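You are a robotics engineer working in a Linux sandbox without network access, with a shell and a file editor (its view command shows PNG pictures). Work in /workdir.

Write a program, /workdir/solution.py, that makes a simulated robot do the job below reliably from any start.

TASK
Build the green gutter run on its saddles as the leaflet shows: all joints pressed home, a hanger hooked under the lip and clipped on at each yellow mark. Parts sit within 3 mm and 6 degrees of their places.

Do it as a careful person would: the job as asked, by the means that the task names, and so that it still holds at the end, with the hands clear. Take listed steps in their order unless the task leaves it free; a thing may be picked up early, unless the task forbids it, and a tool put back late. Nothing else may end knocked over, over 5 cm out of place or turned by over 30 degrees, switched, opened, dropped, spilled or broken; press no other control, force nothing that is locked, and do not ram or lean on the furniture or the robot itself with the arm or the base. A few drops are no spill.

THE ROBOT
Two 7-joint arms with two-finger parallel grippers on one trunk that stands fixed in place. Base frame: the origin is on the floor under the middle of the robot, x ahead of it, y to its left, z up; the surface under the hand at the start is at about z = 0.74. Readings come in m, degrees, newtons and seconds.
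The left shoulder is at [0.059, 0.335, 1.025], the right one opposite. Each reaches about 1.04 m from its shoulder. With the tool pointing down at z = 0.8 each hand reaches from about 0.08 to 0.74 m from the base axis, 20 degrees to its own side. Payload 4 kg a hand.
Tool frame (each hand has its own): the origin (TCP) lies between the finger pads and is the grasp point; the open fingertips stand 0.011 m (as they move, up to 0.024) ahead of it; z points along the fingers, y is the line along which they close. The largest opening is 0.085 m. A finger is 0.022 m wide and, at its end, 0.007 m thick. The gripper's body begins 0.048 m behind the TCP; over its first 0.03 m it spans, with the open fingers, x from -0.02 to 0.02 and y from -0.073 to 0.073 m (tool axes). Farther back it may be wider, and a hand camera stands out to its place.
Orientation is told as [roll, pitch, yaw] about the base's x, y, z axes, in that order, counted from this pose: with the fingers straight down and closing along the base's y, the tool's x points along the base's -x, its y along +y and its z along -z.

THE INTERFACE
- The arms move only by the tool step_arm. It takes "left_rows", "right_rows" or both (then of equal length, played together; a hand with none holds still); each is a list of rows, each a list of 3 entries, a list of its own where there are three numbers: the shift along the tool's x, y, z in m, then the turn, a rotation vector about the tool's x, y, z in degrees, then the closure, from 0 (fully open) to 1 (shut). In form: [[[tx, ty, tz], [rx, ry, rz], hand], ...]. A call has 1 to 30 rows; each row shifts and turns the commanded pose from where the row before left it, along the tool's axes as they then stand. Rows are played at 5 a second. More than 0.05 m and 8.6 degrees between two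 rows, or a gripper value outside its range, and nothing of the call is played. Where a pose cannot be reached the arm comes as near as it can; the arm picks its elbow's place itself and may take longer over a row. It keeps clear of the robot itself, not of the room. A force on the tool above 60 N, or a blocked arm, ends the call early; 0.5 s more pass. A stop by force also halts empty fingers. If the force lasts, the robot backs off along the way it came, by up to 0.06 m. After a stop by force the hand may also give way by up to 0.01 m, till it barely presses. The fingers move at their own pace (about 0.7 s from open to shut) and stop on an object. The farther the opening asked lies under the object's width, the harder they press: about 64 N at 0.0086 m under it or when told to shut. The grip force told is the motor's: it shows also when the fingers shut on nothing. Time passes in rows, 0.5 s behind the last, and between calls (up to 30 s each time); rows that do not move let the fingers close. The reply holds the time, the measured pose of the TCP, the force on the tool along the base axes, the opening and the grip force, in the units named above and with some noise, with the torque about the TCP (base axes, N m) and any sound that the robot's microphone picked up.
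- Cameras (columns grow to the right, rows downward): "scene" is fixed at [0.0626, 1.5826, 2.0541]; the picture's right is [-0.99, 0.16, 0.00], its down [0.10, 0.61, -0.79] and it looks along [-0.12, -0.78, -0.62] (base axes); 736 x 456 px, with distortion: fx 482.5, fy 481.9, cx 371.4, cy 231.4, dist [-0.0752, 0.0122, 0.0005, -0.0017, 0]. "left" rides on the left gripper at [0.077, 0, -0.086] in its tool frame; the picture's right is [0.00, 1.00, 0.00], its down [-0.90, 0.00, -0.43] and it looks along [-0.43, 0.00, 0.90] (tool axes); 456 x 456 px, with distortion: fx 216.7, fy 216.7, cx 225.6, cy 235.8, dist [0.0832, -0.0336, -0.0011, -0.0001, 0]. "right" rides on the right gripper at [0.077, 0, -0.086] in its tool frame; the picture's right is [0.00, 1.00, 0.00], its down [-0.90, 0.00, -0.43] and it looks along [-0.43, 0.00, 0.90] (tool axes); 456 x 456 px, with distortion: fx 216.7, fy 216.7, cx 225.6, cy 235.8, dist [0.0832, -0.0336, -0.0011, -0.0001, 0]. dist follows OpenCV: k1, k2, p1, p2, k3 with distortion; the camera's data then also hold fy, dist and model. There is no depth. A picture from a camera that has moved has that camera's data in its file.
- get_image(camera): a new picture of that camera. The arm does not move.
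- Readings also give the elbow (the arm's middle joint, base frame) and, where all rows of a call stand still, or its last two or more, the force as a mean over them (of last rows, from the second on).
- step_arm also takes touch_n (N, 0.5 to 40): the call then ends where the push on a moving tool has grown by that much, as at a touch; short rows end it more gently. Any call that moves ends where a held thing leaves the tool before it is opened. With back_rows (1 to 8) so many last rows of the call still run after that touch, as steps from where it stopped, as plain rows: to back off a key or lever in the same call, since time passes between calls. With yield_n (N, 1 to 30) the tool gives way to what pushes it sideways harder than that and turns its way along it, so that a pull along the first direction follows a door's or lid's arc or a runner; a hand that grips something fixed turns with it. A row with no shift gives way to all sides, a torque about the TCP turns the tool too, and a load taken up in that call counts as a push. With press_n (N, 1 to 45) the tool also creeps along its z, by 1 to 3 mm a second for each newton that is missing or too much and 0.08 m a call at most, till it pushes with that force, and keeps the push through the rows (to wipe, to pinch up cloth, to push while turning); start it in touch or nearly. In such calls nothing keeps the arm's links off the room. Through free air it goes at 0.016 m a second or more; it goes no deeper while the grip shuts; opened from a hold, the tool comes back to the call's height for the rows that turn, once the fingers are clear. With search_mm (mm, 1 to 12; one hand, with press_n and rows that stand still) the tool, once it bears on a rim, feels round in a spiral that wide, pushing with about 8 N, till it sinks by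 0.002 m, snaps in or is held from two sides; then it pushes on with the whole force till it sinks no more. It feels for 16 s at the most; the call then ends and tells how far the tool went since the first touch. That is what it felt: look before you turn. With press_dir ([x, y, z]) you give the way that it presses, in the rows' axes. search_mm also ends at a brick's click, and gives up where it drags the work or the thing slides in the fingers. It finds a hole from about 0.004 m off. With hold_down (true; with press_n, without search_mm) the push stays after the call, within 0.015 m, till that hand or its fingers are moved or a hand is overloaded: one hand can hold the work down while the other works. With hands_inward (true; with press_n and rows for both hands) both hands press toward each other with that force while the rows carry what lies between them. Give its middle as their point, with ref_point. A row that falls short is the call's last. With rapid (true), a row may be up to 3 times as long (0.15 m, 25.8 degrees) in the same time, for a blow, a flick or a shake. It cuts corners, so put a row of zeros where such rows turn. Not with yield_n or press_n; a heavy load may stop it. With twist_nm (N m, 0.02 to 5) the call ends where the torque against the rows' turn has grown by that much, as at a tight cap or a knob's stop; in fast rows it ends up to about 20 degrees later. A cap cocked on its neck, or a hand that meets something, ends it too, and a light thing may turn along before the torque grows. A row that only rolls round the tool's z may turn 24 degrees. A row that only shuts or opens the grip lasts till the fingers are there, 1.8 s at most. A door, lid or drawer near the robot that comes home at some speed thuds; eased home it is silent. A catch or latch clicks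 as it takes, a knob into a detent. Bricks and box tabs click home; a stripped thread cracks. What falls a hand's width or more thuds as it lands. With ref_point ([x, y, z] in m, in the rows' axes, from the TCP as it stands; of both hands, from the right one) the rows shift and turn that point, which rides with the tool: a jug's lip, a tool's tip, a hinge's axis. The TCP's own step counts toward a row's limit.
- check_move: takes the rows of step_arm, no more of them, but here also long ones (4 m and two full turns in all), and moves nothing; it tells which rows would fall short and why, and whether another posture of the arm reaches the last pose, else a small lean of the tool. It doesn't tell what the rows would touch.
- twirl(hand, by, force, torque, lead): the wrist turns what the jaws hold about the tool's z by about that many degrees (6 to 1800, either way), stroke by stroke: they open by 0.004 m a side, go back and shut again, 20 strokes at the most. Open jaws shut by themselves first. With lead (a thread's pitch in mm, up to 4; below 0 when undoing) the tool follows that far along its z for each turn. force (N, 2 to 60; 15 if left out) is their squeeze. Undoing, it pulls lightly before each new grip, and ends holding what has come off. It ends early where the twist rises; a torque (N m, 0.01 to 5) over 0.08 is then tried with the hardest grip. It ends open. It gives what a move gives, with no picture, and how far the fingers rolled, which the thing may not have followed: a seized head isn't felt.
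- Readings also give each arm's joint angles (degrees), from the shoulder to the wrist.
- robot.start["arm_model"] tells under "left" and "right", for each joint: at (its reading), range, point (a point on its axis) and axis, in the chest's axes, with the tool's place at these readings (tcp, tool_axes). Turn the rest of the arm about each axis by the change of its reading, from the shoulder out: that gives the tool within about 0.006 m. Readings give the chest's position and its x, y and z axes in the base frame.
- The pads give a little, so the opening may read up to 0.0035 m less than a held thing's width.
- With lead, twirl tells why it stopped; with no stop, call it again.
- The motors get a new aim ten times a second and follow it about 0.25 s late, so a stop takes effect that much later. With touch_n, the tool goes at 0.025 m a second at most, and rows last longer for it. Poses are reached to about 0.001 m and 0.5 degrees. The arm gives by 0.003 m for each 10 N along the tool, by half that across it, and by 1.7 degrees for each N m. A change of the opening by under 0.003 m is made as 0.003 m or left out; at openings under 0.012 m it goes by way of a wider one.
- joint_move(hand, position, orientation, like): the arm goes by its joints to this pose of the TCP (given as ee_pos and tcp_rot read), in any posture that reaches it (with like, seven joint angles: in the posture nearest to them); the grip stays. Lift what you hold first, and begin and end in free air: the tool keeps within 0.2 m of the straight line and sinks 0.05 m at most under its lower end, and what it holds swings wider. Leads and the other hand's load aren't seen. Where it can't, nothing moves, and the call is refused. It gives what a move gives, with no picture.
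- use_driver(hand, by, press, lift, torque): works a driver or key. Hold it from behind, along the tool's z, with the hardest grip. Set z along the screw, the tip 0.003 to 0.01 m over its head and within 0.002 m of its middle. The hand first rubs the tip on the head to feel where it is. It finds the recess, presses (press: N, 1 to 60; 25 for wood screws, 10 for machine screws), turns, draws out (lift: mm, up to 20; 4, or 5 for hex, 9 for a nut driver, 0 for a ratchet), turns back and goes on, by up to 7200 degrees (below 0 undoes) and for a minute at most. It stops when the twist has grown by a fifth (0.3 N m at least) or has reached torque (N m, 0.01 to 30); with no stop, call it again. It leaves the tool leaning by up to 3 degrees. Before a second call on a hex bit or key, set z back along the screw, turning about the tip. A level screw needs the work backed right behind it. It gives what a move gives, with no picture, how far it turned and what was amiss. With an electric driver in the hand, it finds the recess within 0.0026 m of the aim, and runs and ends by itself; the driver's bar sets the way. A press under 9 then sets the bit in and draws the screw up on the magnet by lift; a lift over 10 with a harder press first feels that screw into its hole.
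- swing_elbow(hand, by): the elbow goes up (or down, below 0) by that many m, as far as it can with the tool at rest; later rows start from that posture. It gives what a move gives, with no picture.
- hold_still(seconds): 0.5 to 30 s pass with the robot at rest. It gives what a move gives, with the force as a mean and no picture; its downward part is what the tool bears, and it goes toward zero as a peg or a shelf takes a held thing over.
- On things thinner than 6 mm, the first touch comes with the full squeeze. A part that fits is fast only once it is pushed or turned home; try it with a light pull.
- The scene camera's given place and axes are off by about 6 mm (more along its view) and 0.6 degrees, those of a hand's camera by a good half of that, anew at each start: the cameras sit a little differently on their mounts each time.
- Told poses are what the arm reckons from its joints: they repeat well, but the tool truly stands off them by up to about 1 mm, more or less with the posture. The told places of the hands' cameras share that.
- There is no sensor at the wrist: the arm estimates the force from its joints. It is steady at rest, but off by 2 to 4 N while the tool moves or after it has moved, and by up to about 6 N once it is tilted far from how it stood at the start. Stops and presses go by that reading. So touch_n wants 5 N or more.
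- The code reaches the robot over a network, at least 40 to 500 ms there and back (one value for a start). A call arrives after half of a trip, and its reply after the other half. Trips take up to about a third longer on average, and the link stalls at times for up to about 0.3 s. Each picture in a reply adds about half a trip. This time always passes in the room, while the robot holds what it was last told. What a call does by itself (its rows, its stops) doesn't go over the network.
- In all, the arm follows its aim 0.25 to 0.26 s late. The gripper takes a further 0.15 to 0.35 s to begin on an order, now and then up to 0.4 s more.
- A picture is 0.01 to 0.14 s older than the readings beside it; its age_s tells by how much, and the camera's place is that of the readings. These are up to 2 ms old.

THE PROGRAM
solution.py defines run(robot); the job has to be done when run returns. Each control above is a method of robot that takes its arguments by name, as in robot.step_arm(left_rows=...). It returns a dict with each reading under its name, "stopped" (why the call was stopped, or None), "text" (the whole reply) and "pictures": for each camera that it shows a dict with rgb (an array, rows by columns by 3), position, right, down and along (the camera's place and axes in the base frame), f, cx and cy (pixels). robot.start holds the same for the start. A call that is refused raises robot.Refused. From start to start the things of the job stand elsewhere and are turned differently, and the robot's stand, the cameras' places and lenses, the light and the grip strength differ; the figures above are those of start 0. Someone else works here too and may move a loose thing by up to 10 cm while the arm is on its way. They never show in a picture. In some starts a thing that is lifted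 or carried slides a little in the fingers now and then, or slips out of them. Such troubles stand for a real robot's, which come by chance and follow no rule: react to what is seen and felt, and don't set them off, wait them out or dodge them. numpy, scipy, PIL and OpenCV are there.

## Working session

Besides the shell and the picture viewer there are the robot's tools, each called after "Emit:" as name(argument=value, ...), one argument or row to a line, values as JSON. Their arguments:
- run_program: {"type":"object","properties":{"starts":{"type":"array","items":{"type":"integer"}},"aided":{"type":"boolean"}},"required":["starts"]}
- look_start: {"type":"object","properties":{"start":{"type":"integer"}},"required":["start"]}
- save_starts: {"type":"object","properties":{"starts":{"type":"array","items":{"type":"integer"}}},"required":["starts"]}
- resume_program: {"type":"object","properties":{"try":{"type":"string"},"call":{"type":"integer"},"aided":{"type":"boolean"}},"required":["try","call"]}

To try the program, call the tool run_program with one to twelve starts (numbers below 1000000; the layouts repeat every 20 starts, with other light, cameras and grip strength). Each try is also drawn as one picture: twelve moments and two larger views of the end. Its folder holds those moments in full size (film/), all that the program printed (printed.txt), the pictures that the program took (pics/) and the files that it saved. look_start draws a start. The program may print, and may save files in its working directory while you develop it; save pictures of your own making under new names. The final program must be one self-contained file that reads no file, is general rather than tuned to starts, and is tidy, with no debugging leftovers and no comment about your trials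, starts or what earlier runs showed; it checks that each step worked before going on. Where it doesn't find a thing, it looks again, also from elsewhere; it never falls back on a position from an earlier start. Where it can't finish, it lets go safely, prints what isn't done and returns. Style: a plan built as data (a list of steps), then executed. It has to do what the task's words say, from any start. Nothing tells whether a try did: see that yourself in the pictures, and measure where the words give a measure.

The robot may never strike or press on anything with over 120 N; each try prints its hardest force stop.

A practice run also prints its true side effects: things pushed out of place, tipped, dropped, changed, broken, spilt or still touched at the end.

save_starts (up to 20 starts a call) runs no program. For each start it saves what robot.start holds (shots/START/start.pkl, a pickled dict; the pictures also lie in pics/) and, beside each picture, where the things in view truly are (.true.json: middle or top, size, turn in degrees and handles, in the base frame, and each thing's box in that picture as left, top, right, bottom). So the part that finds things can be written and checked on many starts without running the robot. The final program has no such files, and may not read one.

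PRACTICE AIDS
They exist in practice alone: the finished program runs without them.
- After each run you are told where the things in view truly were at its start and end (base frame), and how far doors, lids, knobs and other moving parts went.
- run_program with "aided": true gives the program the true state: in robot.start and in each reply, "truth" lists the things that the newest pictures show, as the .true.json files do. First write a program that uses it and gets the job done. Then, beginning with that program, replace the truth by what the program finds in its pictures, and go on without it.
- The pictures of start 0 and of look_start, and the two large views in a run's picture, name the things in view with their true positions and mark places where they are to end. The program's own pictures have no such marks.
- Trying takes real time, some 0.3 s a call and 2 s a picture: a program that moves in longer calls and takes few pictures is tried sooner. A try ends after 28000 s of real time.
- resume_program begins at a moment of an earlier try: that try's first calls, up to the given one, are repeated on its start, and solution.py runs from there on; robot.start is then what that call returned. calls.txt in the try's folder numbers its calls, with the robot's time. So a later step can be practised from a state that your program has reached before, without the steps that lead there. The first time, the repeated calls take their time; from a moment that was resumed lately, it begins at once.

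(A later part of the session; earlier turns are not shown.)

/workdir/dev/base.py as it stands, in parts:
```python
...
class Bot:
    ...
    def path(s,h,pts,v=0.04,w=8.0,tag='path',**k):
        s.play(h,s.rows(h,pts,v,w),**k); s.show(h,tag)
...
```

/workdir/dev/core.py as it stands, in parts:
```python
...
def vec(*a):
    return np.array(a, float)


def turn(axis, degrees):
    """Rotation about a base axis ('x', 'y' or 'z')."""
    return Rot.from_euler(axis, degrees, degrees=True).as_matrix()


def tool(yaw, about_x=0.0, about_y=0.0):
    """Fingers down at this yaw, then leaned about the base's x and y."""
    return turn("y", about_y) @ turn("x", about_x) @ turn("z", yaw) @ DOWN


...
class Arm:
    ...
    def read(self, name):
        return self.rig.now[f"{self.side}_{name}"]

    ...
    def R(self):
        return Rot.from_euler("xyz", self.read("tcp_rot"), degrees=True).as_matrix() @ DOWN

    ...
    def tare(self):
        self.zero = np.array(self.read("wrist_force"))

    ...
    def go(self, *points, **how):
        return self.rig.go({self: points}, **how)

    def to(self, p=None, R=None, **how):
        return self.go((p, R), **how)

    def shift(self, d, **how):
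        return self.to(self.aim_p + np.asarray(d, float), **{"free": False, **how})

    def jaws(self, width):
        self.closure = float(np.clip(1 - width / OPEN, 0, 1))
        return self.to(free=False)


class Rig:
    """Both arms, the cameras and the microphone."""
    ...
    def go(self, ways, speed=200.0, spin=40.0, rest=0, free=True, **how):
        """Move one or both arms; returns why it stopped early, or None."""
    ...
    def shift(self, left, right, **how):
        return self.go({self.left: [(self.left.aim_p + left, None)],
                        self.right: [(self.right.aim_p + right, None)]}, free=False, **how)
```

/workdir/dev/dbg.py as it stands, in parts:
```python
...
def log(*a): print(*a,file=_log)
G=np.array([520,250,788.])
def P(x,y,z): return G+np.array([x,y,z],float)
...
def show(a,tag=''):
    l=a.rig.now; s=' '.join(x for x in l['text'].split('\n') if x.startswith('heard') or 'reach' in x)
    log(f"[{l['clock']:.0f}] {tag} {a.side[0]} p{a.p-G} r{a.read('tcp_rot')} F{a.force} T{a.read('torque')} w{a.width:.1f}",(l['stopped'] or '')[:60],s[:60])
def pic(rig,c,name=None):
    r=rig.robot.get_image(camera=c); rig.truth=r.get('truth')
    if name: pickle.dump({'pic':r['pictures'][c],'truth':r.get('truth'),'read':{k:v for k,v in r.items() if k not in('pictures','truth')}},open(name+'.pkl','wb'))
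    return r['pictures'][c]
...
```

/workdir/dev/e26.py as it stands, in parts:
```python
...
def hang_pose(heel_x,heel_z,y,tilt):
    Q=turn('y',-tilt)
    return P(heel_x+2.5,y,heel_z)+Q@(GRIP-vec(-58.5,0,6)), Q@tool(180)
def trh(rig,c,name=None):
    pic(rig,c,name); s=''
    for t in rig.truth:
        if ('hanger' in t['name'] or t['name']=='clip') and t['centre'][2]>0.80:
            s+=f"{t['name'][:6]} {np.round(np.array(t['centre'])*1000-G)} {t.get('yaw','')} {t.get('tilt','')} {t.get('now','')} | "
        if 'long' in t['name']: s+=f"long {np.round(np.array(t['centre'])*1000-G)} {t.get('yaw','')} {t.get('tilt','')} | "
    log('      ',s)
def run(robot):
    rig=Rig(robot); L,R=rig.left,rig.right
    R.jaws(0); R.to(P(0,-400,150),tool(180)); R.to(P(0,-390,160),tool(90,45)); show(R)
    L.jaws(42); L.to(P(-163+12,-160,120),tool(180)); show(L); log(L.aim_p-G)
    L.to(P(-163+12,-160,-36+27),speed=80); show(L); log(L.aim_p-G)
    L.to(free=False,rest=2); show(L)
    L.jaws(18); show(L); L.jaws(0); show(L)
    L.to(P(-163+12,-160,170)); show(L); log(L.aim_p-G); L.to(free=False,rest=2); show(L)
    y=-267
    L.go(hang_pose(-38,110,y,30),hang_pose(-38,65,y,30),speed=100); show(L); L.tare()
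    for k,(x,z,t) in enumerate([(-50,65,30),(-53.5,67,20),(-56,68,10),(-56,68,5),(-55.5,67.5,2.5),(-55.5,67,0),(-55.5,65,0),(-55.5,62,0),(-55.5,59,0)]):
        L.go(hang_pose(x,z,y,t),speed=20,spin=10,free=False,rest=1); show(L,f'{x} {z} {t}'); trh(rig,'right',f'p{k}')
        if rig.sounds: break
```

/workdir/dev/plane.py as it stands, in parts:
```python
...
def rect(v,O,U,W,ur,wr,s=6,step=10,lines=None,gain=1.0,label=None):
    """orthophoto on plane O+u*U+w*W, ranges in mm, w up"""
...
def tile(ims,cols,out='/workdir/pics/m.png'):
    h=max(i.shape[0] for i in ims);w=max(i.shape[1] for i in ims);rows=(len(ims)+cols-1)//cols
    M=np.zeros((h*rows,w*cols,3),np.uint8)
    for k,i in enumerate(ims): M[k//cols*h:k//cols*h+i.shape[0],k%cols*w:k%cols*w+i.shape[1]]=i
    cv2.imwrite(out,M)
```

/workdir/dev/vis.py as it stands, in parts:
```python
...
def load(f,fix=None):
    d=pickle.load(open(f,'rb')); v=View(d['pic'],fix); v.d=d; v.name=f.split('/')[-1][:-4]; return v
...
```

```bash
cd /workdir; cat runs/038_start7/log.txt | cut -c1-150 | tail -14
```

```text
[121]  l p[  15.8 -267.4  116.6] r[0.2, 29.9, -179.7] F[ 1.3 -1.1 -1.4] T[0.2, -0.21, -0.09] w22.0  
       long [ 4. -2. 47.] -88.0 8 | hidden [   9. -268.  104.] -90.0 30  | clip [  64. -267.  136.]   -6.0 | 
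[122] -42 65 30 l p[  12.2 -266.3  118.5] r[-0.3, 30.1, 179.6] F[ 2.8 -1.3 -1.6] T[0.39, 0.08, -0.09] w22.0  
       long [ 4. -2. 47.] -88.0 8 | hidden [   6. -267.  106.] -90.0 30  | clip [  60. -267.  138.]   -6.0 | 
[123] -46 65 30 l p[   7.6 -266.6  118.3] r[-0.3, 30.1, 179.6] F[ 2.5 -1.7 -1.1] T[0.41, 0.16, 0.01] w22.0  
       long [ 4. -2. 47.] -88.0 8 | hidden [   1. -267.  106.] -90.0 30  | clip [  56. -267.  138.]   -6.0 | 
[124] -50 65 30 l p[   3.7 -266.7  117.8] r[-0.2, 30.1, 179.6] F[ 2.  -0.4 -2.2] T[0.25, 0.02, -0.02] w22.0  
       long [ 6. -2. 47.] -89.0 7 | hidden [  -3. -267.  105.] -90.0 30  | clip [  52. -267.  138.]   -6.0 | 
```

```bash
cd /workdir
python3 - <<'EOF'
s=open('/workdir/dev/e26.py').read()
i=s.index("    R.jaws(0); R.to(P(0,-400")
s=s[:i]+'''    R.jaws(0); R.to(P(0,-400,150),tool(180)); R.to(P(0,-390,160),tool(90,45))
    L.jaws(42); L.to(P(-163+12,-160,120),tool(180))
    L.to(P(-163+12,-160,-36+27),speed=80); L.jaws(0); show(L)
    L.to(P(-163+12,-160,170)); y=-268
    L.go(hang_pose(-30,110,y,30),speed=150,rest=1)
    L.go(hang_pose(-36,64,y,30),speed=60,rest=1); show(L); L.tare(); trh(rig,'right')
    for k,(x,z,t) in enumerate([(-49,64,30),(-53,66,20),(-55.5,67,10),(-55.5,67,5),(-55.5,67,2.5),(-55,67,0),(-55,62,0),(-55,56,0),(-55,50,0),(-55,44,0),(-55,38,0),(-55,67,0)]):
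        L.go(hang_pose(x,z,y,t),speed=20,spin=10,free=False,rest=1); show(L,f'{x} {z} {t}'); trh(rig,'right',f'p{k}')
        if rig.sounds: break
    L.jaws(42); L.shift(vec(0,0,70)); trh(rig,'right','q'); trh(rig,'left','r')
'''
open('/workdir/dev/e28.py','w').write(s)
EOF
cat dev/core.py dev/dbg.py dev/e28.py > solution.py
```

```text
(no output)
```

Emit:
resume_program(
  try="034_start7",
  call=50,
  aided=true,
)

```text
start 7: the program ran to its end; ended at 138 s after 39 calls; force stops 0; side effects: none; picture: runs/039_start7/film.png
truly, at the start (base frame, m): long green gutter middle [0.52, 0.25, 0.833], turned -90.0 degrees; hidden hanger middle [0.357, 0.24, 0.773], turned -90.0 degrees; hidden hanger middle [0.357, 0.165, 0.773], turned -90.0 degrees; hidden hanger middle [0.357, 0.09, 0.773], turned -90.0 degrees; wire leaf strainer middle [0.346, 0.547, 0.789], turned 92.0 degrees; green slip joiner middle [0.357, -0.006, 0.799], turned 0.0 degrees; short green gutter middle [0.357, -0.18, 0.797], turned 0.0 degrees; green left-hand end cap middle [0.522, 0.518, 0.8], turned -180.0 degrees; green right-hand end cap middle [0.522, -0.215, 0.8], turned 0.0 degrees; drop outlet middle [0.354, 0.314, 0.768], turned 157.0 degrees; clip middle [0.42, 0.09, 0.774], turned to -6.0 degrees (shut -6.0, open 25.0); gutter kit board middle [0.45, 0.15, 0.768], turned -90.0 degrees; orange crew t-shirt middle [0.783, -0.152, 0.784], its own corners (two of the hem, then the upper outer ends) [[0.877, -0.144, 0.743], [0.773, -0.171, 0.742], [0.864, -0.023, 0.752], [0.852, -0.212, 0.741]], the middle of its top edge [0.673, -0.12, 0.744], 12% lying open
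truly, at the end (base frame, m): long green gutter middle [0.522, 0.246, 0.833], turned -90.0 degrees; hidden hanger middle [0.357, 0.24, 0.773], turned -90.0 degrees; hidden hanger middle [0.357, 0.165, 0.773], turned -90.0 degrees; hidden hanger middle [0.523, -0.019, 0.876], turned -90.0 degrees; wire leaf strainer middle [0.346, 0.547, 0.789], turned 92.0 degrees; green slip joiner middle [0.522, 0.085, 0.831], turned 0.0 degrees; short green gutter middle [0.522, -0.011, 0.833], turned 0.0 degrees; green left-hand end cap middle [0.522, 0.517, 0.8], turned -180.0 degrees; green right-hand end cap middle [0.573, -0.215, 0.8], turned -1.0 degrees; drop outlet middle [0.354, 0.314, 0.768], turned 157.0 degrees; clip middle [0.586, -0.019, 0.883], turned to -6.0 degrees (shut -6.0, open 25.0); gutter kit board middle [0.45, 0.15, 0.768], turned -90.0 degrees; orange crew t-shirt middle [0.783, -0.152, 0.784], its own corners (two of the hem, then the upper outer ends) [[0.877, -0.144, 0.743], [0.773, -0.171, 0.742], [0.864, -0.023, 0.752], [0.852, -0.212, 0.741]], the middle of its top edge [0.673, -0.12, 0.744], 12% lying open; folded crew t-shirt middle [0.649, -0.464, 0.769], turned -89.0 degrees; folded crew t-shirt middle [0.666, -0.459, 0.749], turned -91.0 degrees
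truly, parts that move: clip turns from -6 (shut) to 25 (open) degrees: -6 at the start, -6 to -6 on the way, -6 at the end
```

```bash
cd /workdir; cat runs/039_start7/log.txt | cut -c1-150 | tail -34
```

```text
[112]  l p[-152.1 -160.6   -6.9] r[0.0, 1.4, 179.9] F[-2.5 -1.3  6.3] T[0.44, -0.56, 0.14] w22.0  
[117]  l p[  17.1 -268.1  116.5] r[0.2, 29.8, -179.8] F[ 0.6  0.6 -1.7] T[0.16, -0.25, 0.06] w22.0  
       long [ 3. -2. 45.] -90.0 0 | hidden [  11. -268.  104.] -90.0 29  | clip [  67. -268.  135.]   -6.0 | 
[119] -49 64 30 l p[   4.9 -267.7  116.7] r[0.0, 30.6, -179.9] F[ 2.5 -1.  -0.1] T[0.1, -0.01, -0.02] w22.0  
       long [ 2. -2. 45.] -90.0 1 | hidden [  -1. -268.  104.] -90.0 30  | clip [  54. -268.  136.]   -6.0 | 
[121] -53 66 20 l p[   8.4 -268.   109.4] r[-0.2, 19.8, -180.0] F[ 1.1 -1.8  2.7] T[0.22, 0.04, 0.01] w22.0  
       long [ 0. -3. 45.] -90.0 0 | hidden [   1. -268.   98.] -90.0 19  | clip [  60. -268.  119.]   -6.0 | 
[123] -55.5 67 10 l p[  13.7 -269.1  104.8] r[0.2, 11.3, -179.9] F[-2.2 -1.7 10.4] T[0.36, -0.39, 0.07] w22.0  
       long [ 2. -3. 46.] -90.0 1 | hidden [   4. -269.   95.] -90.0 11  | clip [  66. -269.  107.]   -6.0 | 
[124] -55.5 67 5 l p[  15.1 -269.7  103.6] r[0.2, 6.0, -179.9] F[-6.3  1.8 17.6] T[0.1, -0.17, 0.1] w22.0  
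       long [ 1. -3. 45.] -90.0 0 | hidden [   3. -270.   94.] -89.0 12  | clip [  65. -269.  107.]   -6.0 | 
[126] -55.5 67 2.5 l p[  16.1 -269.7  103. ] r[0.3, 3.4, -180.0] F[-7.4  0.6 21.2] T[0.25, -0.16, 0.13] w22.0  
       long [ 1. -3. 45.] -90.0 0 | hidden [   3. -270.   93.] -89.0 12  | clip [  65. -270.  107.]   -6.0 | 
[127] -55 67 0 l p[  17.  -270.1  102.7] r[0.3, 1.1, 179.9] F[-8.2  2.1 25.7] T[0.24, -0.23, 0.11] w22.0  
       long [ 1. -3. 45.] -90.0 0 | hidden [   4. -270.   93.] -89.0 12  | clip [  65. -270.  107.]   -6.0 | 
[128] -55 62 0 l p[  17.3 -270.3  102.6] r[0.3, 1.0, 179.9] F[-10.1   3.5  32.1] T[0.32, -0.14, 0.09] w22.0  
       long [ 1. -3. 45.] -90.0 0 | hidden [   4. -271.   93.] -89.0 12  | clip [  66. -270.  107.]   -6.0 | 
[130] -55 56 0 l p[  17.4 -270.4  102.6] r[0.3, 1.0, 179.9] F[-10.8   4.3  40.6] T[0.43, 0.05, 0.05] w22.0  
       long [ 1. -4. 45.] -90.0 0 | hidden [   4. -271.   93.] -90.0 12  | clip [  66. -270.  107.]   -6.0 | 
[131] -55 50 0 l p[  17.5 -270.6  102.5] r[0.4, 1.0, 179.8] F[-13.2   6.2  49.3] T[0.45, 0.2, 0.0] w22.0  
       long [ 1. -4. 45.] -90.0 0 | hidden [   4. -271.   93.] -90.0 12  | clip [  66. -270.  107.]   -6.0 | 
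[132] -55 44 0 l p[  20.4 -271.4   88.4] r[0.5, 0.7, 179.8] F[-3.3  0.2 37. ] T[0.48, 0.54, 0.01] w21.6  
       long [ 2. -4. 45.] -90.0 0 | hidden [   4. -272.   93.] -90.0 13  | clip [  66. -271.  107.]   -6.0 | 
[133] -55 38 0 l p[  20.5 -271.5   88.4] r[0.5, 0.7, 179.8] F[-5.7  1.5 45.1] T[0.56, 0.67, 0.02] w21.6  
       long [ 2. -4. 45.] -90.0 0 | hidden [   4. -272.   93.] -90.0 13  | clip [  66. -272.  107.]   -6.0 | 
[136] -55 67 0 l p[  18.1 -268.1   86.9] r[-0.1, 0.1, -180.0] F[ 1.7 -1.6  4.1] T[0.13, 0.36, 0.08] w21.6  
       long [ 1. -4. 45.] -90.0 1 | hidden [   2. -268.   92.] -89.0 12  | clip [  63. -268.  105.]   -6.0 | 
       long [ 2. -4. 45.] -90.0 0 | hidden [   3. -269.   88.] -90.0 6  | clip [  66. -269.   95.]   -6.0 | 
       long [ 2. -4. 45.] -90.0 0 | hidden [   3. -269.   88.] -90.0 6  | clip [  66. -269.   95.]   -6.0 | 
```

```bash
cd /workdir; cat > /tmp/a.py <<'EOF'
import sys; sys.path.insert(0,'/workdir/dev')
from plane import *
import pickle
fx=pickle.load(open('/workdir/dev/fix7.pkl','rb'))
ims=[]
prof=[(64.5,90),(63,83),(63,0),(-19.5,0),(-20.5,12),(-31,16),(-36,23),(-41,35),(-46,51),(-50,60),(-55,65),(-62.5,68),(-63,80.5),(-55,86.5),(-53.2,80.5)]
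for n,gx in [('p0',2),('p1',0),('p2',2),('p6',1),('p11',1),('q',2)]:
    v=load(f'/workdir/runs/039_start7/{n}.pkl',fx['right'])
    ims.append(rect(v,[0.52,0.25-0.280,0.788],[1,0,0],[0,0,1],(-75,80),(50,135),s=6,gain=1.3,lines=[np.array(prof)+[gx,0]]))
tile(ims,2)
EOF
python3 /tmp/a.py
```

```text
(no output)
```

View /workdir/pics/m.png

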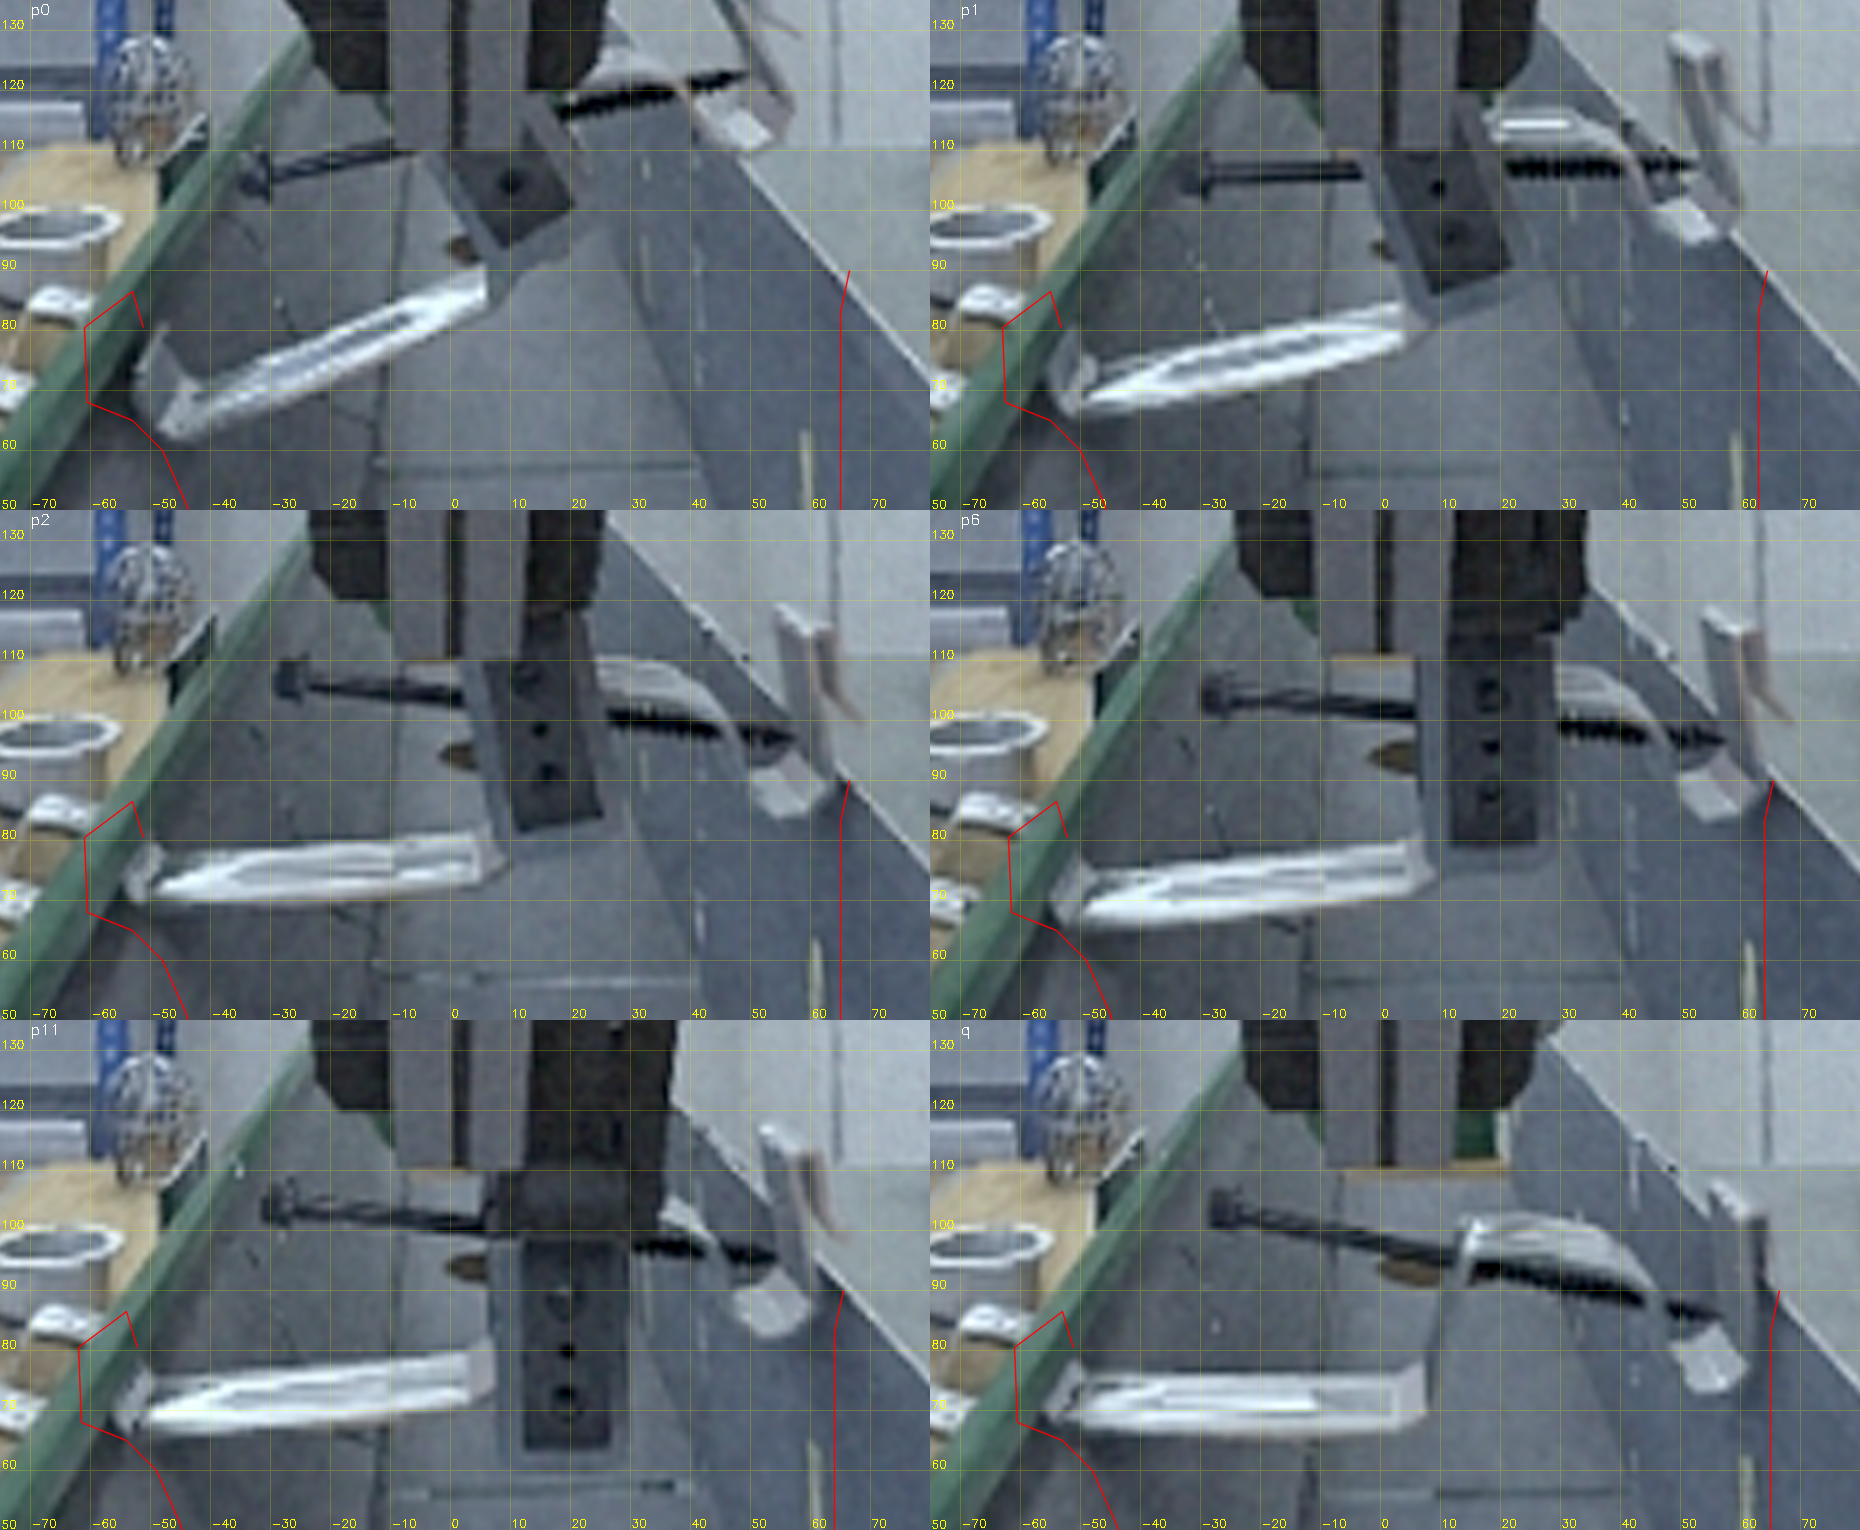

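```bash
cd /workdir; cat > dev/e29.py <<'EOF'

HEEL=vec(-58.5,0,-15)
def state(rig,c):
    pic(rig,c); h=g=k=None
    for t in rig.truth:
        if 'hanger' in t['name'] and t['centre'][2]>0.80: h=t
        if 'short' in t['name']: g=t
        if t['name']=='clip' and t['centre'][2]>0.80: k=t
    hc=np.array(h['centre'])*1000-G; gc=np.array(g['centre'])*1000-G
    heel=hc+turn('y',-h['tilt'])@HEEL
    return heel,h['tilt'],gc,k and k['now']
def run(robot):
    rig=Rig(robot); L,R=rig.left,rig.right
    R.jaws(0); R.to(P(0,-400,150),tool(180)); R.to(P(0,-390,160),tool(90,45))
    L.jaws(42); L.to(P(-163+12,-160,120),tool(180))
    L.to(P(-163+12,-160,-36+27),speed=80); L.jaws(18);L.jaws(0); show(L)
    L.to(P(-163+12,-160,170)); y=-268
    off=vec(70.5,0,21); dt=0; gx=3
    def pose(x,z,t):
        Q=turn('y',-(t-dt)); return P(x+gx,y,z)+Q@off,Q@tool(180)
    L.go(pose(-30,110,30),speed=150,rest=1)
    for dz,fw in [(0,3),(2,3),(4,3),(-2,3),(0,6),(2,6),(4,6),(-2,6),(2,0)]:
        L.go(pose(-36,63,30),speed=60,rest=2); L.tare()
        heel,t,gc,k=state(rig,'right'); tt=L.read('tcp_rot')[1]; dt=t-tt; off=turn('y',tt)@(L.p-G-heel); off[1]=0; gx=gc[0]
        log('try',dz,fw,'off',off,'dt',round(dt,1),'gutter',gc)
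        way=[(-47,62.5+dz,30),(-52,65+dz,30),(-55-fw/2,67+dz,22),(-56-fw,67+dz,15),(-56-fw,67+dz,8)]
        L.go(*[pose(*w) for w in way],speed=20,spin=10,free=False,rest=2)
        heel,t,gc,k=state(rig,'right'); log('     heel',heel,'tilt',t,'gutter',gc,'clip',k,'F',L.force)
        L.go(*[pose(*w) for w in way[::-1]],pose(-36,62.5+dz,30),speed=20,spin=10,free=False)
EOF
cat dev/core.py dev/dbg.py dev/e29.py > solution.py
```

```text
(no output)
```

Emit:
resume_program(
  try="034_start7",
  call=50,
  aided=true,
)

```text
start 7: the program crashed; ended at 119 s after 12 calls; force stops 0; side effects: none; picture: runs/040_start7/film.png
truly, at the start (base frame, m): long green gutter middle [0.52, 0.25, 0.833], turned -90.0 degrees; hidden hanger middle [0.357, 0.24, 0.773], turned -90.0 degrees; hidden hanger middle [0.357, 0.165, 0.773], turned -90.0 degrees; hidden hanger middle [0.357, 0.09, 0.773], turned -90.0 degrees; wire leaf strainer middle [0.346, 0.547, 0.789], turned 92.0 degrees; green slip joiner middle [0.357, -0.006, 0.799], turned 0.0 degrees; short green gutter middle [0.357, -0.18, 0.797], turned 0.0 degrees; green left-hand end cap middle [0.522, 0.518, 0.8], turned -180.0 degrees; green right-hand end cap middle [0.522, -0.215, 0.8], turned 0.0 degrees; drop outlet middle [0.354, 0.314, 0.768], turned 157.0 degrees; clip middle [0.42, 0.09, 0.774], turned to -6.0 degrees (shut -6.0, open 25.0); gutter kit board middle [0.45, 0.15, 0.768], turned -90.0 degrees; orange crew t-shirt middle [0.783, -0.152, 0.784], its own corners (two of the hem, then the upper outer ends) [[0.877, -0.144, 0.743], [0.773, -0.171, 0.742], [0.864, -0.023, 0.752], [0.852, -0.212, 0.741]], the middle of its top edge [0.673, -0.12, 0.744], 12% lying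 open
truly, at the end (base frame, m): long green gutter middle [0.523, 0.248, 0.833], turned -90.0 degrees; hidden hanger middle [0.357, 0.24, 0.773], turned -90.0 degrees; hidden hanger middle [0.357, 0.165, 0.773], turned -90.0 degrees; hidden hanger middle [0.387, 0.069, 0.773], turned -90.0 degrees; wire leaf strainer middle [0.346, 0.547, 0.789], turned 92.0 degrees; green slip joiner middle [0.523, 0.087, 0.831], turned 0.0 degrees; short green gutter middle [0.523, -0.01, 0.833], turned 0.0 degrees; green left-hand end cap middle [0.522, 0.517, 0.8], turned -180.0 degrees; drop outlet middle [0.354, 0.314, 0.768], turned 157.0 degrees; gutter kit board middle [0.45, 0.15, 0.768], turned -90.0 degrees; orange crew t-shirt middle [0.783, -0.152, 0.784], its own corners (two of the hem, then the upper outer ends) [[0.877, -0.144, 0.743], [0.773, -0.171, 0.742], [0.864, -0.023, 0.752], [0.852, -0.212, 0.741]], the middle of its top edge [0.673, -0.12, 0.744], 12% lying open; folded crew t-shirt middle [0.649, -0.464, 0.769], turned -89.0 degrees; folded crew t-shirt middle [0.666, -0.459, 0.749], turned -91.0 degrees
truly, parts that move: clip turns from -6 (shut) to 25 (open) degrees: -6 at the start, -6 to -6 on the way, -6 at the end
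Traceback (most recent call last):
  File "solution.py", line 180, in run
    heel,t,gc,k=state(rig,'right'); tt=L.read('tcp_rot')[1]; dt=t-tt; off=turn('y',tt)@(L.p-G-heel); off[1]=0; gx=gc[0]
                ~~~~~^^^^^^^^^^^^^
  File "solution.py", line 165, in state
    hc=np.array(h['centre'])*1000-G; gc=np.array(g['centre'])*1000-G
                ~^^^^^^^^^^
TypeError: 'NoneType' object is not subscriptable
```

```bash
cd /workdir; cat runs/040_start7/log.txt | cut -c1-150 | tail -34
```

```text
[114]  l p[-151.9 -160.8   -7.1] r[0.1, 1.4, 179.8] F[-2.1 -0.6  4.7] T[0.16, -0.45, 0.11] w22.0  
```

```bash
cd /workdir
tail -12 runs/040_start7/calls.txt; python3 - <<'EOF'
s=open('/workdir/dev/e29.py').read()
s=s.replace("""    L.jaws(42); L.to(P(-163+12,-160,120),tool(180))
    L.to(P(-163+12,-160,-36+27),speed=80); L.jaws(18);L.jaws(0); show(L)
    L.to(P(-163+12,-160,170)); y=-268
""","""    L.jaws(42); L.to(P(-163+12,-160,120),tool(180))
    L.to(P(-163+12,-160,-36+28),speed=80,rest=2); show(L); L.jaws(0); show(L)
    L.to(P(-163+12,-160,150)); y=-268
""")
s=s.replace("L.go(pose(-30,110,30),speed=150,rest=1)","L.go(pose(-30,110,30),speed=150,rest=1); show(L); log(rig.sounds)")
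open('/workdir/dev/e29.py','w').write(s)
EOF
cat dev/core.py dev/dbg.py dev/e29.py > solution.py
```

```text
51 97.2 s step_arm
52 100.2 s step_arm
53 103.5 s step_arm
54 105.0 s step_arm
55 108.0 s step_arm
56 110.4 s step_arm
57 112.4 s step_arm
58 113.5 s step_arm
59 115.1 s step_arm
60 116.1 s step_arm
61 119.2 s step_arm
62 119.3 s get_image
```

Emit:
resume_program(
  try="034_start7",
  call=50,
  aided=true,
)

```text
start 7: the program ran to its end; ended at 207 s after 54 calls; force stops 0; side effects: run hanger is still touched; picture: runs/041_start7/film.png
truly, at the start (base frame, m): long green gutter middle [0.52, 0.25, 0.833], turned -90.0 degrees; hidden hanger middle [0.357, 0.24, 0.773], turned -90.0 degrees; hidden hanger middle [0.357, 0.165, 0.773], turned -90.0 degrees; hidden hanger middle [0.357, 0.09, 0.773], turned -90.0 degrees; wire leaf strainer middle [0.346, 0.547, 0.789], turned 92.0 degrees; green slip joiner middle [0.357, -0.006, 0.799], turned 0.0 degrees; short green gutter middle [0.357, -0.18, 0.797], turned 0.0 degrees; green left-hand end cap middle [0.522, 0.518, 0.8], turned -180.0 degrees; green right-hand end cap middle [0.522, -0.215, 0.8], turned 0.0 degrees; drop outlet middle [0.354, 0.314, 0.768], turned 157.0 degrees; clip middle [0.42, 0.09, 0.774], turned to -6.0 degrees (shut -6.0, open 25.0); gutter kit board middle [0.45, 0.15, 0.768], turned -90.0 degrees; orange crew t-shirt middle [0.783, -0.152, 0.784], its own corners (two of the hem, then the upper outer ends) [[0.877, -0.144, 0.743], [0.773, -0.171, 0.742], [0.864, -0.023, 0.752], [0.852, -0.212, 0.741]], the middle of its top edge [0.673, -0.12, 0.744], 12% lying open
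truly, at the end (base frame, m): long green gutter middle [0.52, 0.246, 0.833], turned -90.0 degrees; hidden hanger middle [0.357, 0.24, 0.773], turned -90.0 degrees; hidden hanger middle [0.357, 0.165, 0.773], turned -90.0 degrees; hidden hanger middle [0.527, -0.018, 0.894], turned -90.0 degrees; wire leaf strainer middle [0.346, 0.547, 0.789], turned 92.0 degrees; green slip joiner middle [0.52, 0.084, 0.831], turned 0.0 degrees; short green gutter middle [0.52, -0.012, 0.833], turned 0.0 degrees; green left-hand end cap middle [0.522, 0.517, 0.8], turned -180.0 degrees; drop outlet middle [0.354, 0.314, 0.768], turned 157.0 degrees; clip middle [0.581, -0.018, 0.926], turned to -6.0 degrees (shut -6.0, open 25.0); gutter kit board middle [0.45, 0.15, 0.768], turned -90.0 degrees; orange crew t-shirt middle [0.783, -0.152, 0.784], its own corners (two of the hem, then the upper outer ends) [[0.877, -0.144, 0.743], [0.773, -0.171, 0.742], [0.864, -0.023, 0.752], [0.852, -0.212, 0.741]], the middle of its top edge [0.673, -0.12, 0.744], 12% lying open; folded crew t-shirt middle [0.649, -0.464, 0.769], turned -89.0 degrees; folded crew t-shirt middle [0.666, -0.459, 0.749], turned -91.0 degrees
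truly, parts that move: clip turns from -6 (shut) to 25 (open) degrees: -6 at the start, -6 to -5.6 on the way, -6 at the end
```

```bash
cd /workdir; cat runs/041_start7/log.txt | cut -c1-150 | tail -34
```

```text
[110]  l p[-151.9 -160.6   -6. ] r[0.1, 1.4, 179.7] F[-1.4 -0.2  5.1] T[0.07, -0.31, 0.31] w42.4  
[112]  l p[-152.  -160.9   -6.6] r[0.0, 1.3, -180.0] F[-2.2 -0.7  4.6] T[0.18, -0.4, 0.13] w22.0  
[116]  l p[  25.3 -268.   161.9] r[0.1, 29.5, -179.9] F[-0.7  0.2 -3.4] T[0.02, -0.48, 0.03] w22.0  
[]
try 0 3 off [69.6  0.  23.5] dt -0.4 gutter [   3. -259.   45.]
     heel [ -54.8 -268.    67. ] tilt 8 gutter [   0. -260.   45.] clip -6.0 F [ 0.8 -1.2  1.5]
try 2 3 off [69.6  0.  23.4] dt -0.4 gutter [   1. -260.   45.]
     heel [ -56.8 -268.    68. ] tilt 8 gutter [  -1. -259.   47.] clip -6.0 F [ 2.3 -1.1  0. ]
try 4 3 off [70.1  0.  22.7] dt -1.2 gutter [   0. -260.   45.]
     heel [ -57.8 -268.    71. ] tilt 8 gutter [  -1. -260.   49.] clip -6.0 F [ 2.7 -0.9  1.5]
try -2 3 off [70.9  0.  24.8] dt -1.0 gutter [   0. -260.   45.]
     heel [ -56.8 -268.    66. ] tilt 8 gutter [  -1. -261.   45.] clip -6.0 F [ 1.9 -0.4  2.7]
try 0 6 off [71.   0.  24.3] dt -1.0 gutter [   3. -260.   45.]
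     heel [ -57.8 -268.    67. ] tilt 8 gutter [  -1. -260.   45.] clip -6.0 F [3.2 0.8 0.9]
try 2 6 off [71.5  0.  24.2] dt -1.8 gutter [   0. -260.   45.]
     heel [ -59.4 -269.    70. ] tilt 9 gutter [  -2. -260.   49.] clip -6.0 F [1.9 0.2 3.3]
try 4 6 off [71.  0. 24.] dt -1.8 gutter [   0. -260.   45.]
     heel [ -60.4 -268.    71. ] tilt 9 gutter [  -3. -261.   51.] clip -6.0 F [2.7 0.9 3.1]
try -2 6 off [71.7  0.  24.1] dt -1.8 gutter [   0. -262.   45.]
     heel [ -58.4 -269.    66. ] tilt 9 gutter [  -2. -261.   46.] clip -5.6 F [4.4 0.  4.3]
try 2 0 off [70.8  0.  25.2] dt -0.9 gutter [   0. -261.   45.]
     heel [ -55.8 -269.    68. ] tilt 8 gutter [   0. -262.   46.] clip -6.0 F [2.1 2.4 1. ]
```

```bash
cd /workdir
tail -2 runs/041_start7/calls.txt
cat > dev/e30.py <<'EOF'

HEEL=vec(-58.5,0,-15)
def state(rig,c,y,name=None):
    pic(rig,c,name); h=g=k=None
    for t in rig.truth:
        if 'hanger' in t['name'] and t['centre'][2]>0.80 and abs(t['centre'][1]*1000-G[1]-y)<20: h=t
        if 'long' in t['name']: g=t
        if t['name']=='clip' and t['centre'][2]>0.80 and abs(t['centre'][1]*1000-G[1]-y)<20: k=t
    hc=np.array(h['centre'])*1000-G; gc=np.array(g['centre'])*1000-G
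    heel=hc+turn('y',-h['tilt'])@HEEL
    log('     hanger',hc,'heel',heel,'tilt',h['tilt'],'gutter',gc,g['tilt'],'clip',k and k['now'],rig.sounds)
    return heel,h['tilt'],gc
def hook(rig,A,y,off,dt,gx,presses):
    def pose(x,z,t):
        Q=turn('y',-(t-dt)); return P(x+gx,y,z)+Q@off,Q@tool(180)
    A.go(pose(-36,63,30),speed=60,rest=2); A.tare(); show(A)
    heel,t,gc=state(rig,A.side,y,'e%d'%abs(y)); tt=A.read('tcp_rot')[1]; dt=t-tt; off=turn('y',tt)@(A.p-G-heel); off[1]=0; gx=gc[0]; log(off,dt)
    way=[(-47,62.5,30),(-52,65,30),(-56.5,67,22),(-59,67,15),(-58,67,8),(-55,67,4),(-54,67,0)]
    A.go(*[pose(*w) for w in way],speed=20,spin=10,free=False,rest=2); show(A); state(rig,A.side,y)
    for d in presses:
        A.go(pose(-54,67-d,0),speed=20,free=False,rest=2); show(A,d); state(rig,A.side,y)
    A.go(pose(-54,66,0),speed=20,free=False,rest=2); show(A)
    A.jaws(42); A.shift(vec(-20,0,70)); state(rig,A.side,y,'d%d'%abs(y))
def pick(A,x,y,lean=25):
    Q=turn('y',-lean)@tool(180)
    A.jaws(42); A.to(P(x+5,y,140),Q); A.to(P(x+5,y,-36+29),speed=80,rest=2); show(A); A.jaws(0); show(A)
    A.to(P(x+5,y,150),speed=120)
    return turn('y',lean)@vec(63.5,0,23),-lean
def run(robot):
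    rig=Rig(robot); L,R=rig.left,rig.right
    hook(rig,L,-270,vec(70.8,0,25),-1,0,[4,10,18,26])
    L.to(P(-100,200,200),tool(180))
    R.to(P(-100,-300,200),tool(180))
    for A,hy,y in((R,-85,-79),(L,-10,111)):
        off,dt=pick(A,-163,hy)
        Q=turn('y',-(30-dt)); A.go((P(-30,y,110)+Q@off,Q@tool(180)),speed=150,rest=1); show(A)
        hook(rig,A,y,off,dt,0,[4,10,18])
        A.to(P(-100,-300 if A is R else 200,200),tool(180))
EOF
cat dev/core.py dev/dbg.py dev/e30.py > solution.py
```

```text
103 202.6 s get_image
104 206.8 s step_arm
```

Emit:
resume_program(
  try="041_start7",
  call=104,
  aided=true,
)

```text
start 7: the program crashed; ended at 277 s after 47 calls; force stops 0; side effects: none; picture: runs/042_start7/film.png
truly, at the start (base frame, m): long green gutter middle [0.52, 0.25, 0.833], turned -90.0 degrees; hidden hanger middle [0.357, 0.24, 0.773], turned -90.0 degrees; hidden hanger middle [0.357, 0.165, 0.773], turned -90.0 degrees; hidden hanger middle [0.357, 0.09, 0.773], turned -90.0 degrees; wire leaf strainer middle [0.346, 0.547, 0.789], turned 92.0 degrees; green slip joiner middle [0.357, -0.006, 0.799], turned 0.0 degrees; short green gutter middle [0.357, -0.18, 0.797], turned 0.0 degrees; green left-hand end cap middle [0.522, 0.518, 0.8], turned -180.0 degrees; green right-hand end cap middle [0.522, -0.215, 0.8], turned 0.0 degrees; drop outlet middle [0.354, 0.314, 0.768], turned 157.0 degrees; clip middle [0.42, 0.09, 0.774], turned to -6.0 degrees (shut -6.0, open 25.0); gutter kit board middle [0.45, 0.15, 0.768], turned -90.0 degrees; orange crew t-shirt middle [0.783, -0.152, 0.784], its own corners (two of the hem, then the upper outer ends) [[0.877, -0.144, 0.743], [0.773, -0.171, 0.742], [0.864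, -0.023, 0.752], [0.852, -0.212, 0.741]], the middle of its top edge [0.673, -0.12, 0.744], 12% lying open
truly, at the end (base frame, m): long green gutter middle [0.523, 0.245, 0.833], turned -90.0 degrees; hidden hanger middle [0.357, 0.24, 0.773], turned -90.0 degrees; hidden hanger middle [0.525, 0.171, 0.87], turned -90.0 degrees; hidden hanger middle [0.525, -0.021, 0.87], turned -90.0 degrees; wire leaf strainer middle [0.346, 0.547, 0.789], turned 92.0 degrees; green slip joiner middle [0.523, 0.084, 0.831], turned 0.0 degrees; short green gutter middle [0.523, -0.013, 0.833], turned 0.0 degrees; green left-hand end cap middle [0.522, 0.517, 0.8], turned -180.0 degrees; green right-hand end cap middle [0.573, -0.215, 0.8], turned -1.0 degrees; drop outlet middle [0.354, 0.314, 0.768], turned 157.0 degrees; clip middle [0.42, 0.24, 0.774], turned to -6.0 degrees (shut -6.0, open 25.0); gutter kit board middle [0.45, 0.15, 0.768], turned -90.0 degrees; gutter leaflet middle [0.871, 0.326, 0.873], turned -101.0 degrees; orange crew t-shirt middle [0.783, -0.152, 0.784], its own corners (two of the hem, then the upper outer ends) [[0.877, -0.144, 0.743], [0.773, -0.171, 0.742], [0.864, -0.023, 0.752], [0.852, -0.212, 0.741]], the middle of its top edge [0.673, -0.12, 0.744], 12% lying open
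truly, parts that move: clip turns from -6 (shut) to 25 (open) degrees: -6 at the start, -6 to 2.3 on the way, -6 at the end
Traceback (most recent call last):
  File "solution.py", line 193, in run
    hook(rig,A,y,off,dt,0,[4,10,18])
    ~~~~^^^^^^^^^^^^^^^^^^^^^^^^^^^^
  File "solution.py", line 173, in hook
    heel,t,gc=state(rig,A.side,y,'e%d'%abs(y)); tt=A.read('tcp_rot')[1]; dt=t-tt; off=turn('y',tt)@(A.p-G-heel); off[1]=0; gx=gc[0]; log(off,dt)
              ~~~~~^^^^^^^^^^^^^^^^^^^^^^^^^^^
  File "solution.py", line 165, in state
    hc=np.array(h['centre'])*1000-G; gc=np.array(g['centre'])*1000-G
                ~^^^^^^^^^^
TypeError: 'NoneType' object is not subscriptable
```

```bash
cd /workdir; cat runs/042_start7/log.txt | cut -c1-150
```

```text
[208]  l p[  11.8 -270.8  121.1] r[-0.3, 31.3, 179.8] F[0. 0. 0.] T[0.17, -0.16, 0.15] w22.0  
     hanger [   7. -271.  105.] heel [ -36.2 -271.    62.8] tilt 30 gutter [ 0. -5. 45.] 0 clip -6.0 []
[71.3  0.  24.9] -1.3000000000000007
[213]  l p[  17.4 -270.9  101.2] r[0.2, 2.0, 180.0] F[-3.5  1.5 11.1] T[0.38, -0.46, 0.01] w22.0  
     hanger [   6. -271.   90.] heel [ -51.9 -271.    73. ] tilt 2 gutter [ 2. -5. 47.] 2 clip -0.1 []
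[214] 4 l p[  16.  -271.1   99. ] r[0.2, 1.9, 179.9] F[-5.3  1.4 15.1] T[0.45, -0.36, 0.09] w22.0  
     hanger [   4. -271.   87.] heel [ -53.3 -271.    68. ] tilt 4 gutter [ 1. -5. 46.] 1 clip 2.3 []
[216] 10 l p[  17.1 -271.9   95.9] r[0.3, 0.7, -179.9] F[-2.  -0.7 19.1] T[0.47, 0.48, 0.25] w22.0  
     hanger [   4. -272.   85.] heel [ -53.6 -272.    67. ] tilt 3 gutter [ 1. -6. 45.] 0 clip 0.5 []
[217] 18 l p[  17.5 -271.7   92.8] r[0.4, 0.7, 179.9] F[-3.9  2.4 26.6] T[0.25, 0.73, 0.3] w22.0  
     hanger [   5. -272.   82.] heel [ -53.5 -272.    67. ] tilt 0 gutter [ 1. -6. 45.] 0 clip -1.8 []
[219] 26 l p[  17.5 -271.9   92.3] r[0.5, 1.0, 179.9] F[-8.4  5.7 37.9] T[0.33, 0.7, 0.27] w22.0  
     hanger [   5. -272.   82.] heel [ -53.5 -272.    67. ] tilt 0 gutter [ 1. -6. 45.] 0 clip -1.4 []
[222]  l p[  17.2 -270.3   92.7] r[0.0, 1.1, 180.0] F[ 0.3 -0.3  0.6] T[0.16, 0.15, 0.22] w22.0  
     hanger [   5. -270.   82.] heel [ -53.5 -270.    67. ] tilt 0 gutter [ 1. -4. 45.] 0 clip -1.3 []
[238]  r p[-158.   -84.    -6.3] r[-0.2, 24.9, 179.9] F[ 0.8 -2.1 -0.1] T[0.38, 0.18, 0.0] w42.0  
[240]  r p[-158.1  -84.    -6.4] r[-0.2, 24.9, 179.9] F[ 1.  -2.6 -0.1] T[0.45, 0.2, 0.03] w22.0  
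[244]  r p[ 13.2 -79.  162.2] r[0.3, 55.3, -179.8] F[-0.2 -1.1  0.8] T[0.28, 0.02, 0.01] w22.0  
[246]  r p[  7.2 -79.6 115.7] r[-0.1, 54.8, 179.9] F[0. 0. 0.] T[0.33, 0.4, 0.08] w22.0  
     hanger [  7. -80. 105.] heel [-36.2 -80.   62.8] tilt 30 gutter [ 1. -4. 45.] 0 clip None []
[68.3  0.  -4.9] -24.799999999999997
[251]  r p[ 10.4 -77.6  97.1] r[-0.5, 25.4, 179.9] F[-1.2  1.6  2.3] T[0.33, 0.13, -0.04] w22.0  
     hanger [  5. -78.  84.] heel [-53.2 -78.   68. ] tilt 1 gutter [ 2. -4. 45.] 0 clip None []
[252] 4 r p[ 10.4 -77.9  91.6] r[-0.5, 25.1, -180.0] F[-1.5 -0.5  2.5] T[0.46, 0.15, -0.04] w22.0  
     hanger [  6. -78.  83.] heel [-52.2 -78.   67. ] tilt 1 gutter [ 3. -4. 45.] 0 clip None []
[254] 10 r p[ 10.4 -77.8  91.2] r[-0.7, 24.8, 180.0] F[-2.  -1.6 10.1] T[0.4, 0.47, 0.0] w22.0  
     hanger [  6. -78.  82.] heel [-52.2 -78.   66. ] tilt 1 gutter [ 3. -4. 45.] 0 clip None []
[255] 18 r p[ 10.6 -77.6  90.7] r[-0.8, 24.5, 180.0] F[-4.  -4.4 19.1] T[0.32, 0.77, 0.01] w22.0  
     hanger [  6. -78.  82.] heel [-52.5 -78.   67. ] tilt 0 gutter [ 3. -4. 45.] 0 clip None []
[257]  r p[ 10.1 -78.3  91. ] r[-0.4, 24.5, -179.9] F[-0.2  2.7 -0.7] T[0.4, 0.3, -0.08] w22.0  
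     hanger [  5. -79.  82.] heel [-53.5 -79.   67. ] tilt 0 gutter [ 3. -5. 45.] 0 clip None []
[270]  l p[-156.5  -11.1   82.9] r[0.0, 24.6, -179.6] F[-0.8  0.1  1.3] T[0.03, 0.01, 0.09] w41.6  left hand out of reach, approached as far as the ar
[272]  l p[-156.6  -11.    82.9] r[-0.1, 24.6, -179.7] F[-0.8  0.2  1.3] T[0.03, 0.01, 0.09] w0.0  
[275]  l p[ 13.6 111.3 162.2] r[-0.2, 54.8, 179.7] F[ 1.6 -1.  -2.7] T[0.22, -0.67, 0.01] w0.0  
[276]  l p[ 12.1 110.8 137.7] r[-0.2, 54.8, 179.7] F[0. 0. 0.] T[0.11, -0.42, 0.13] w0.0  left hand out of reach, approached as far as the arm can: ro
```

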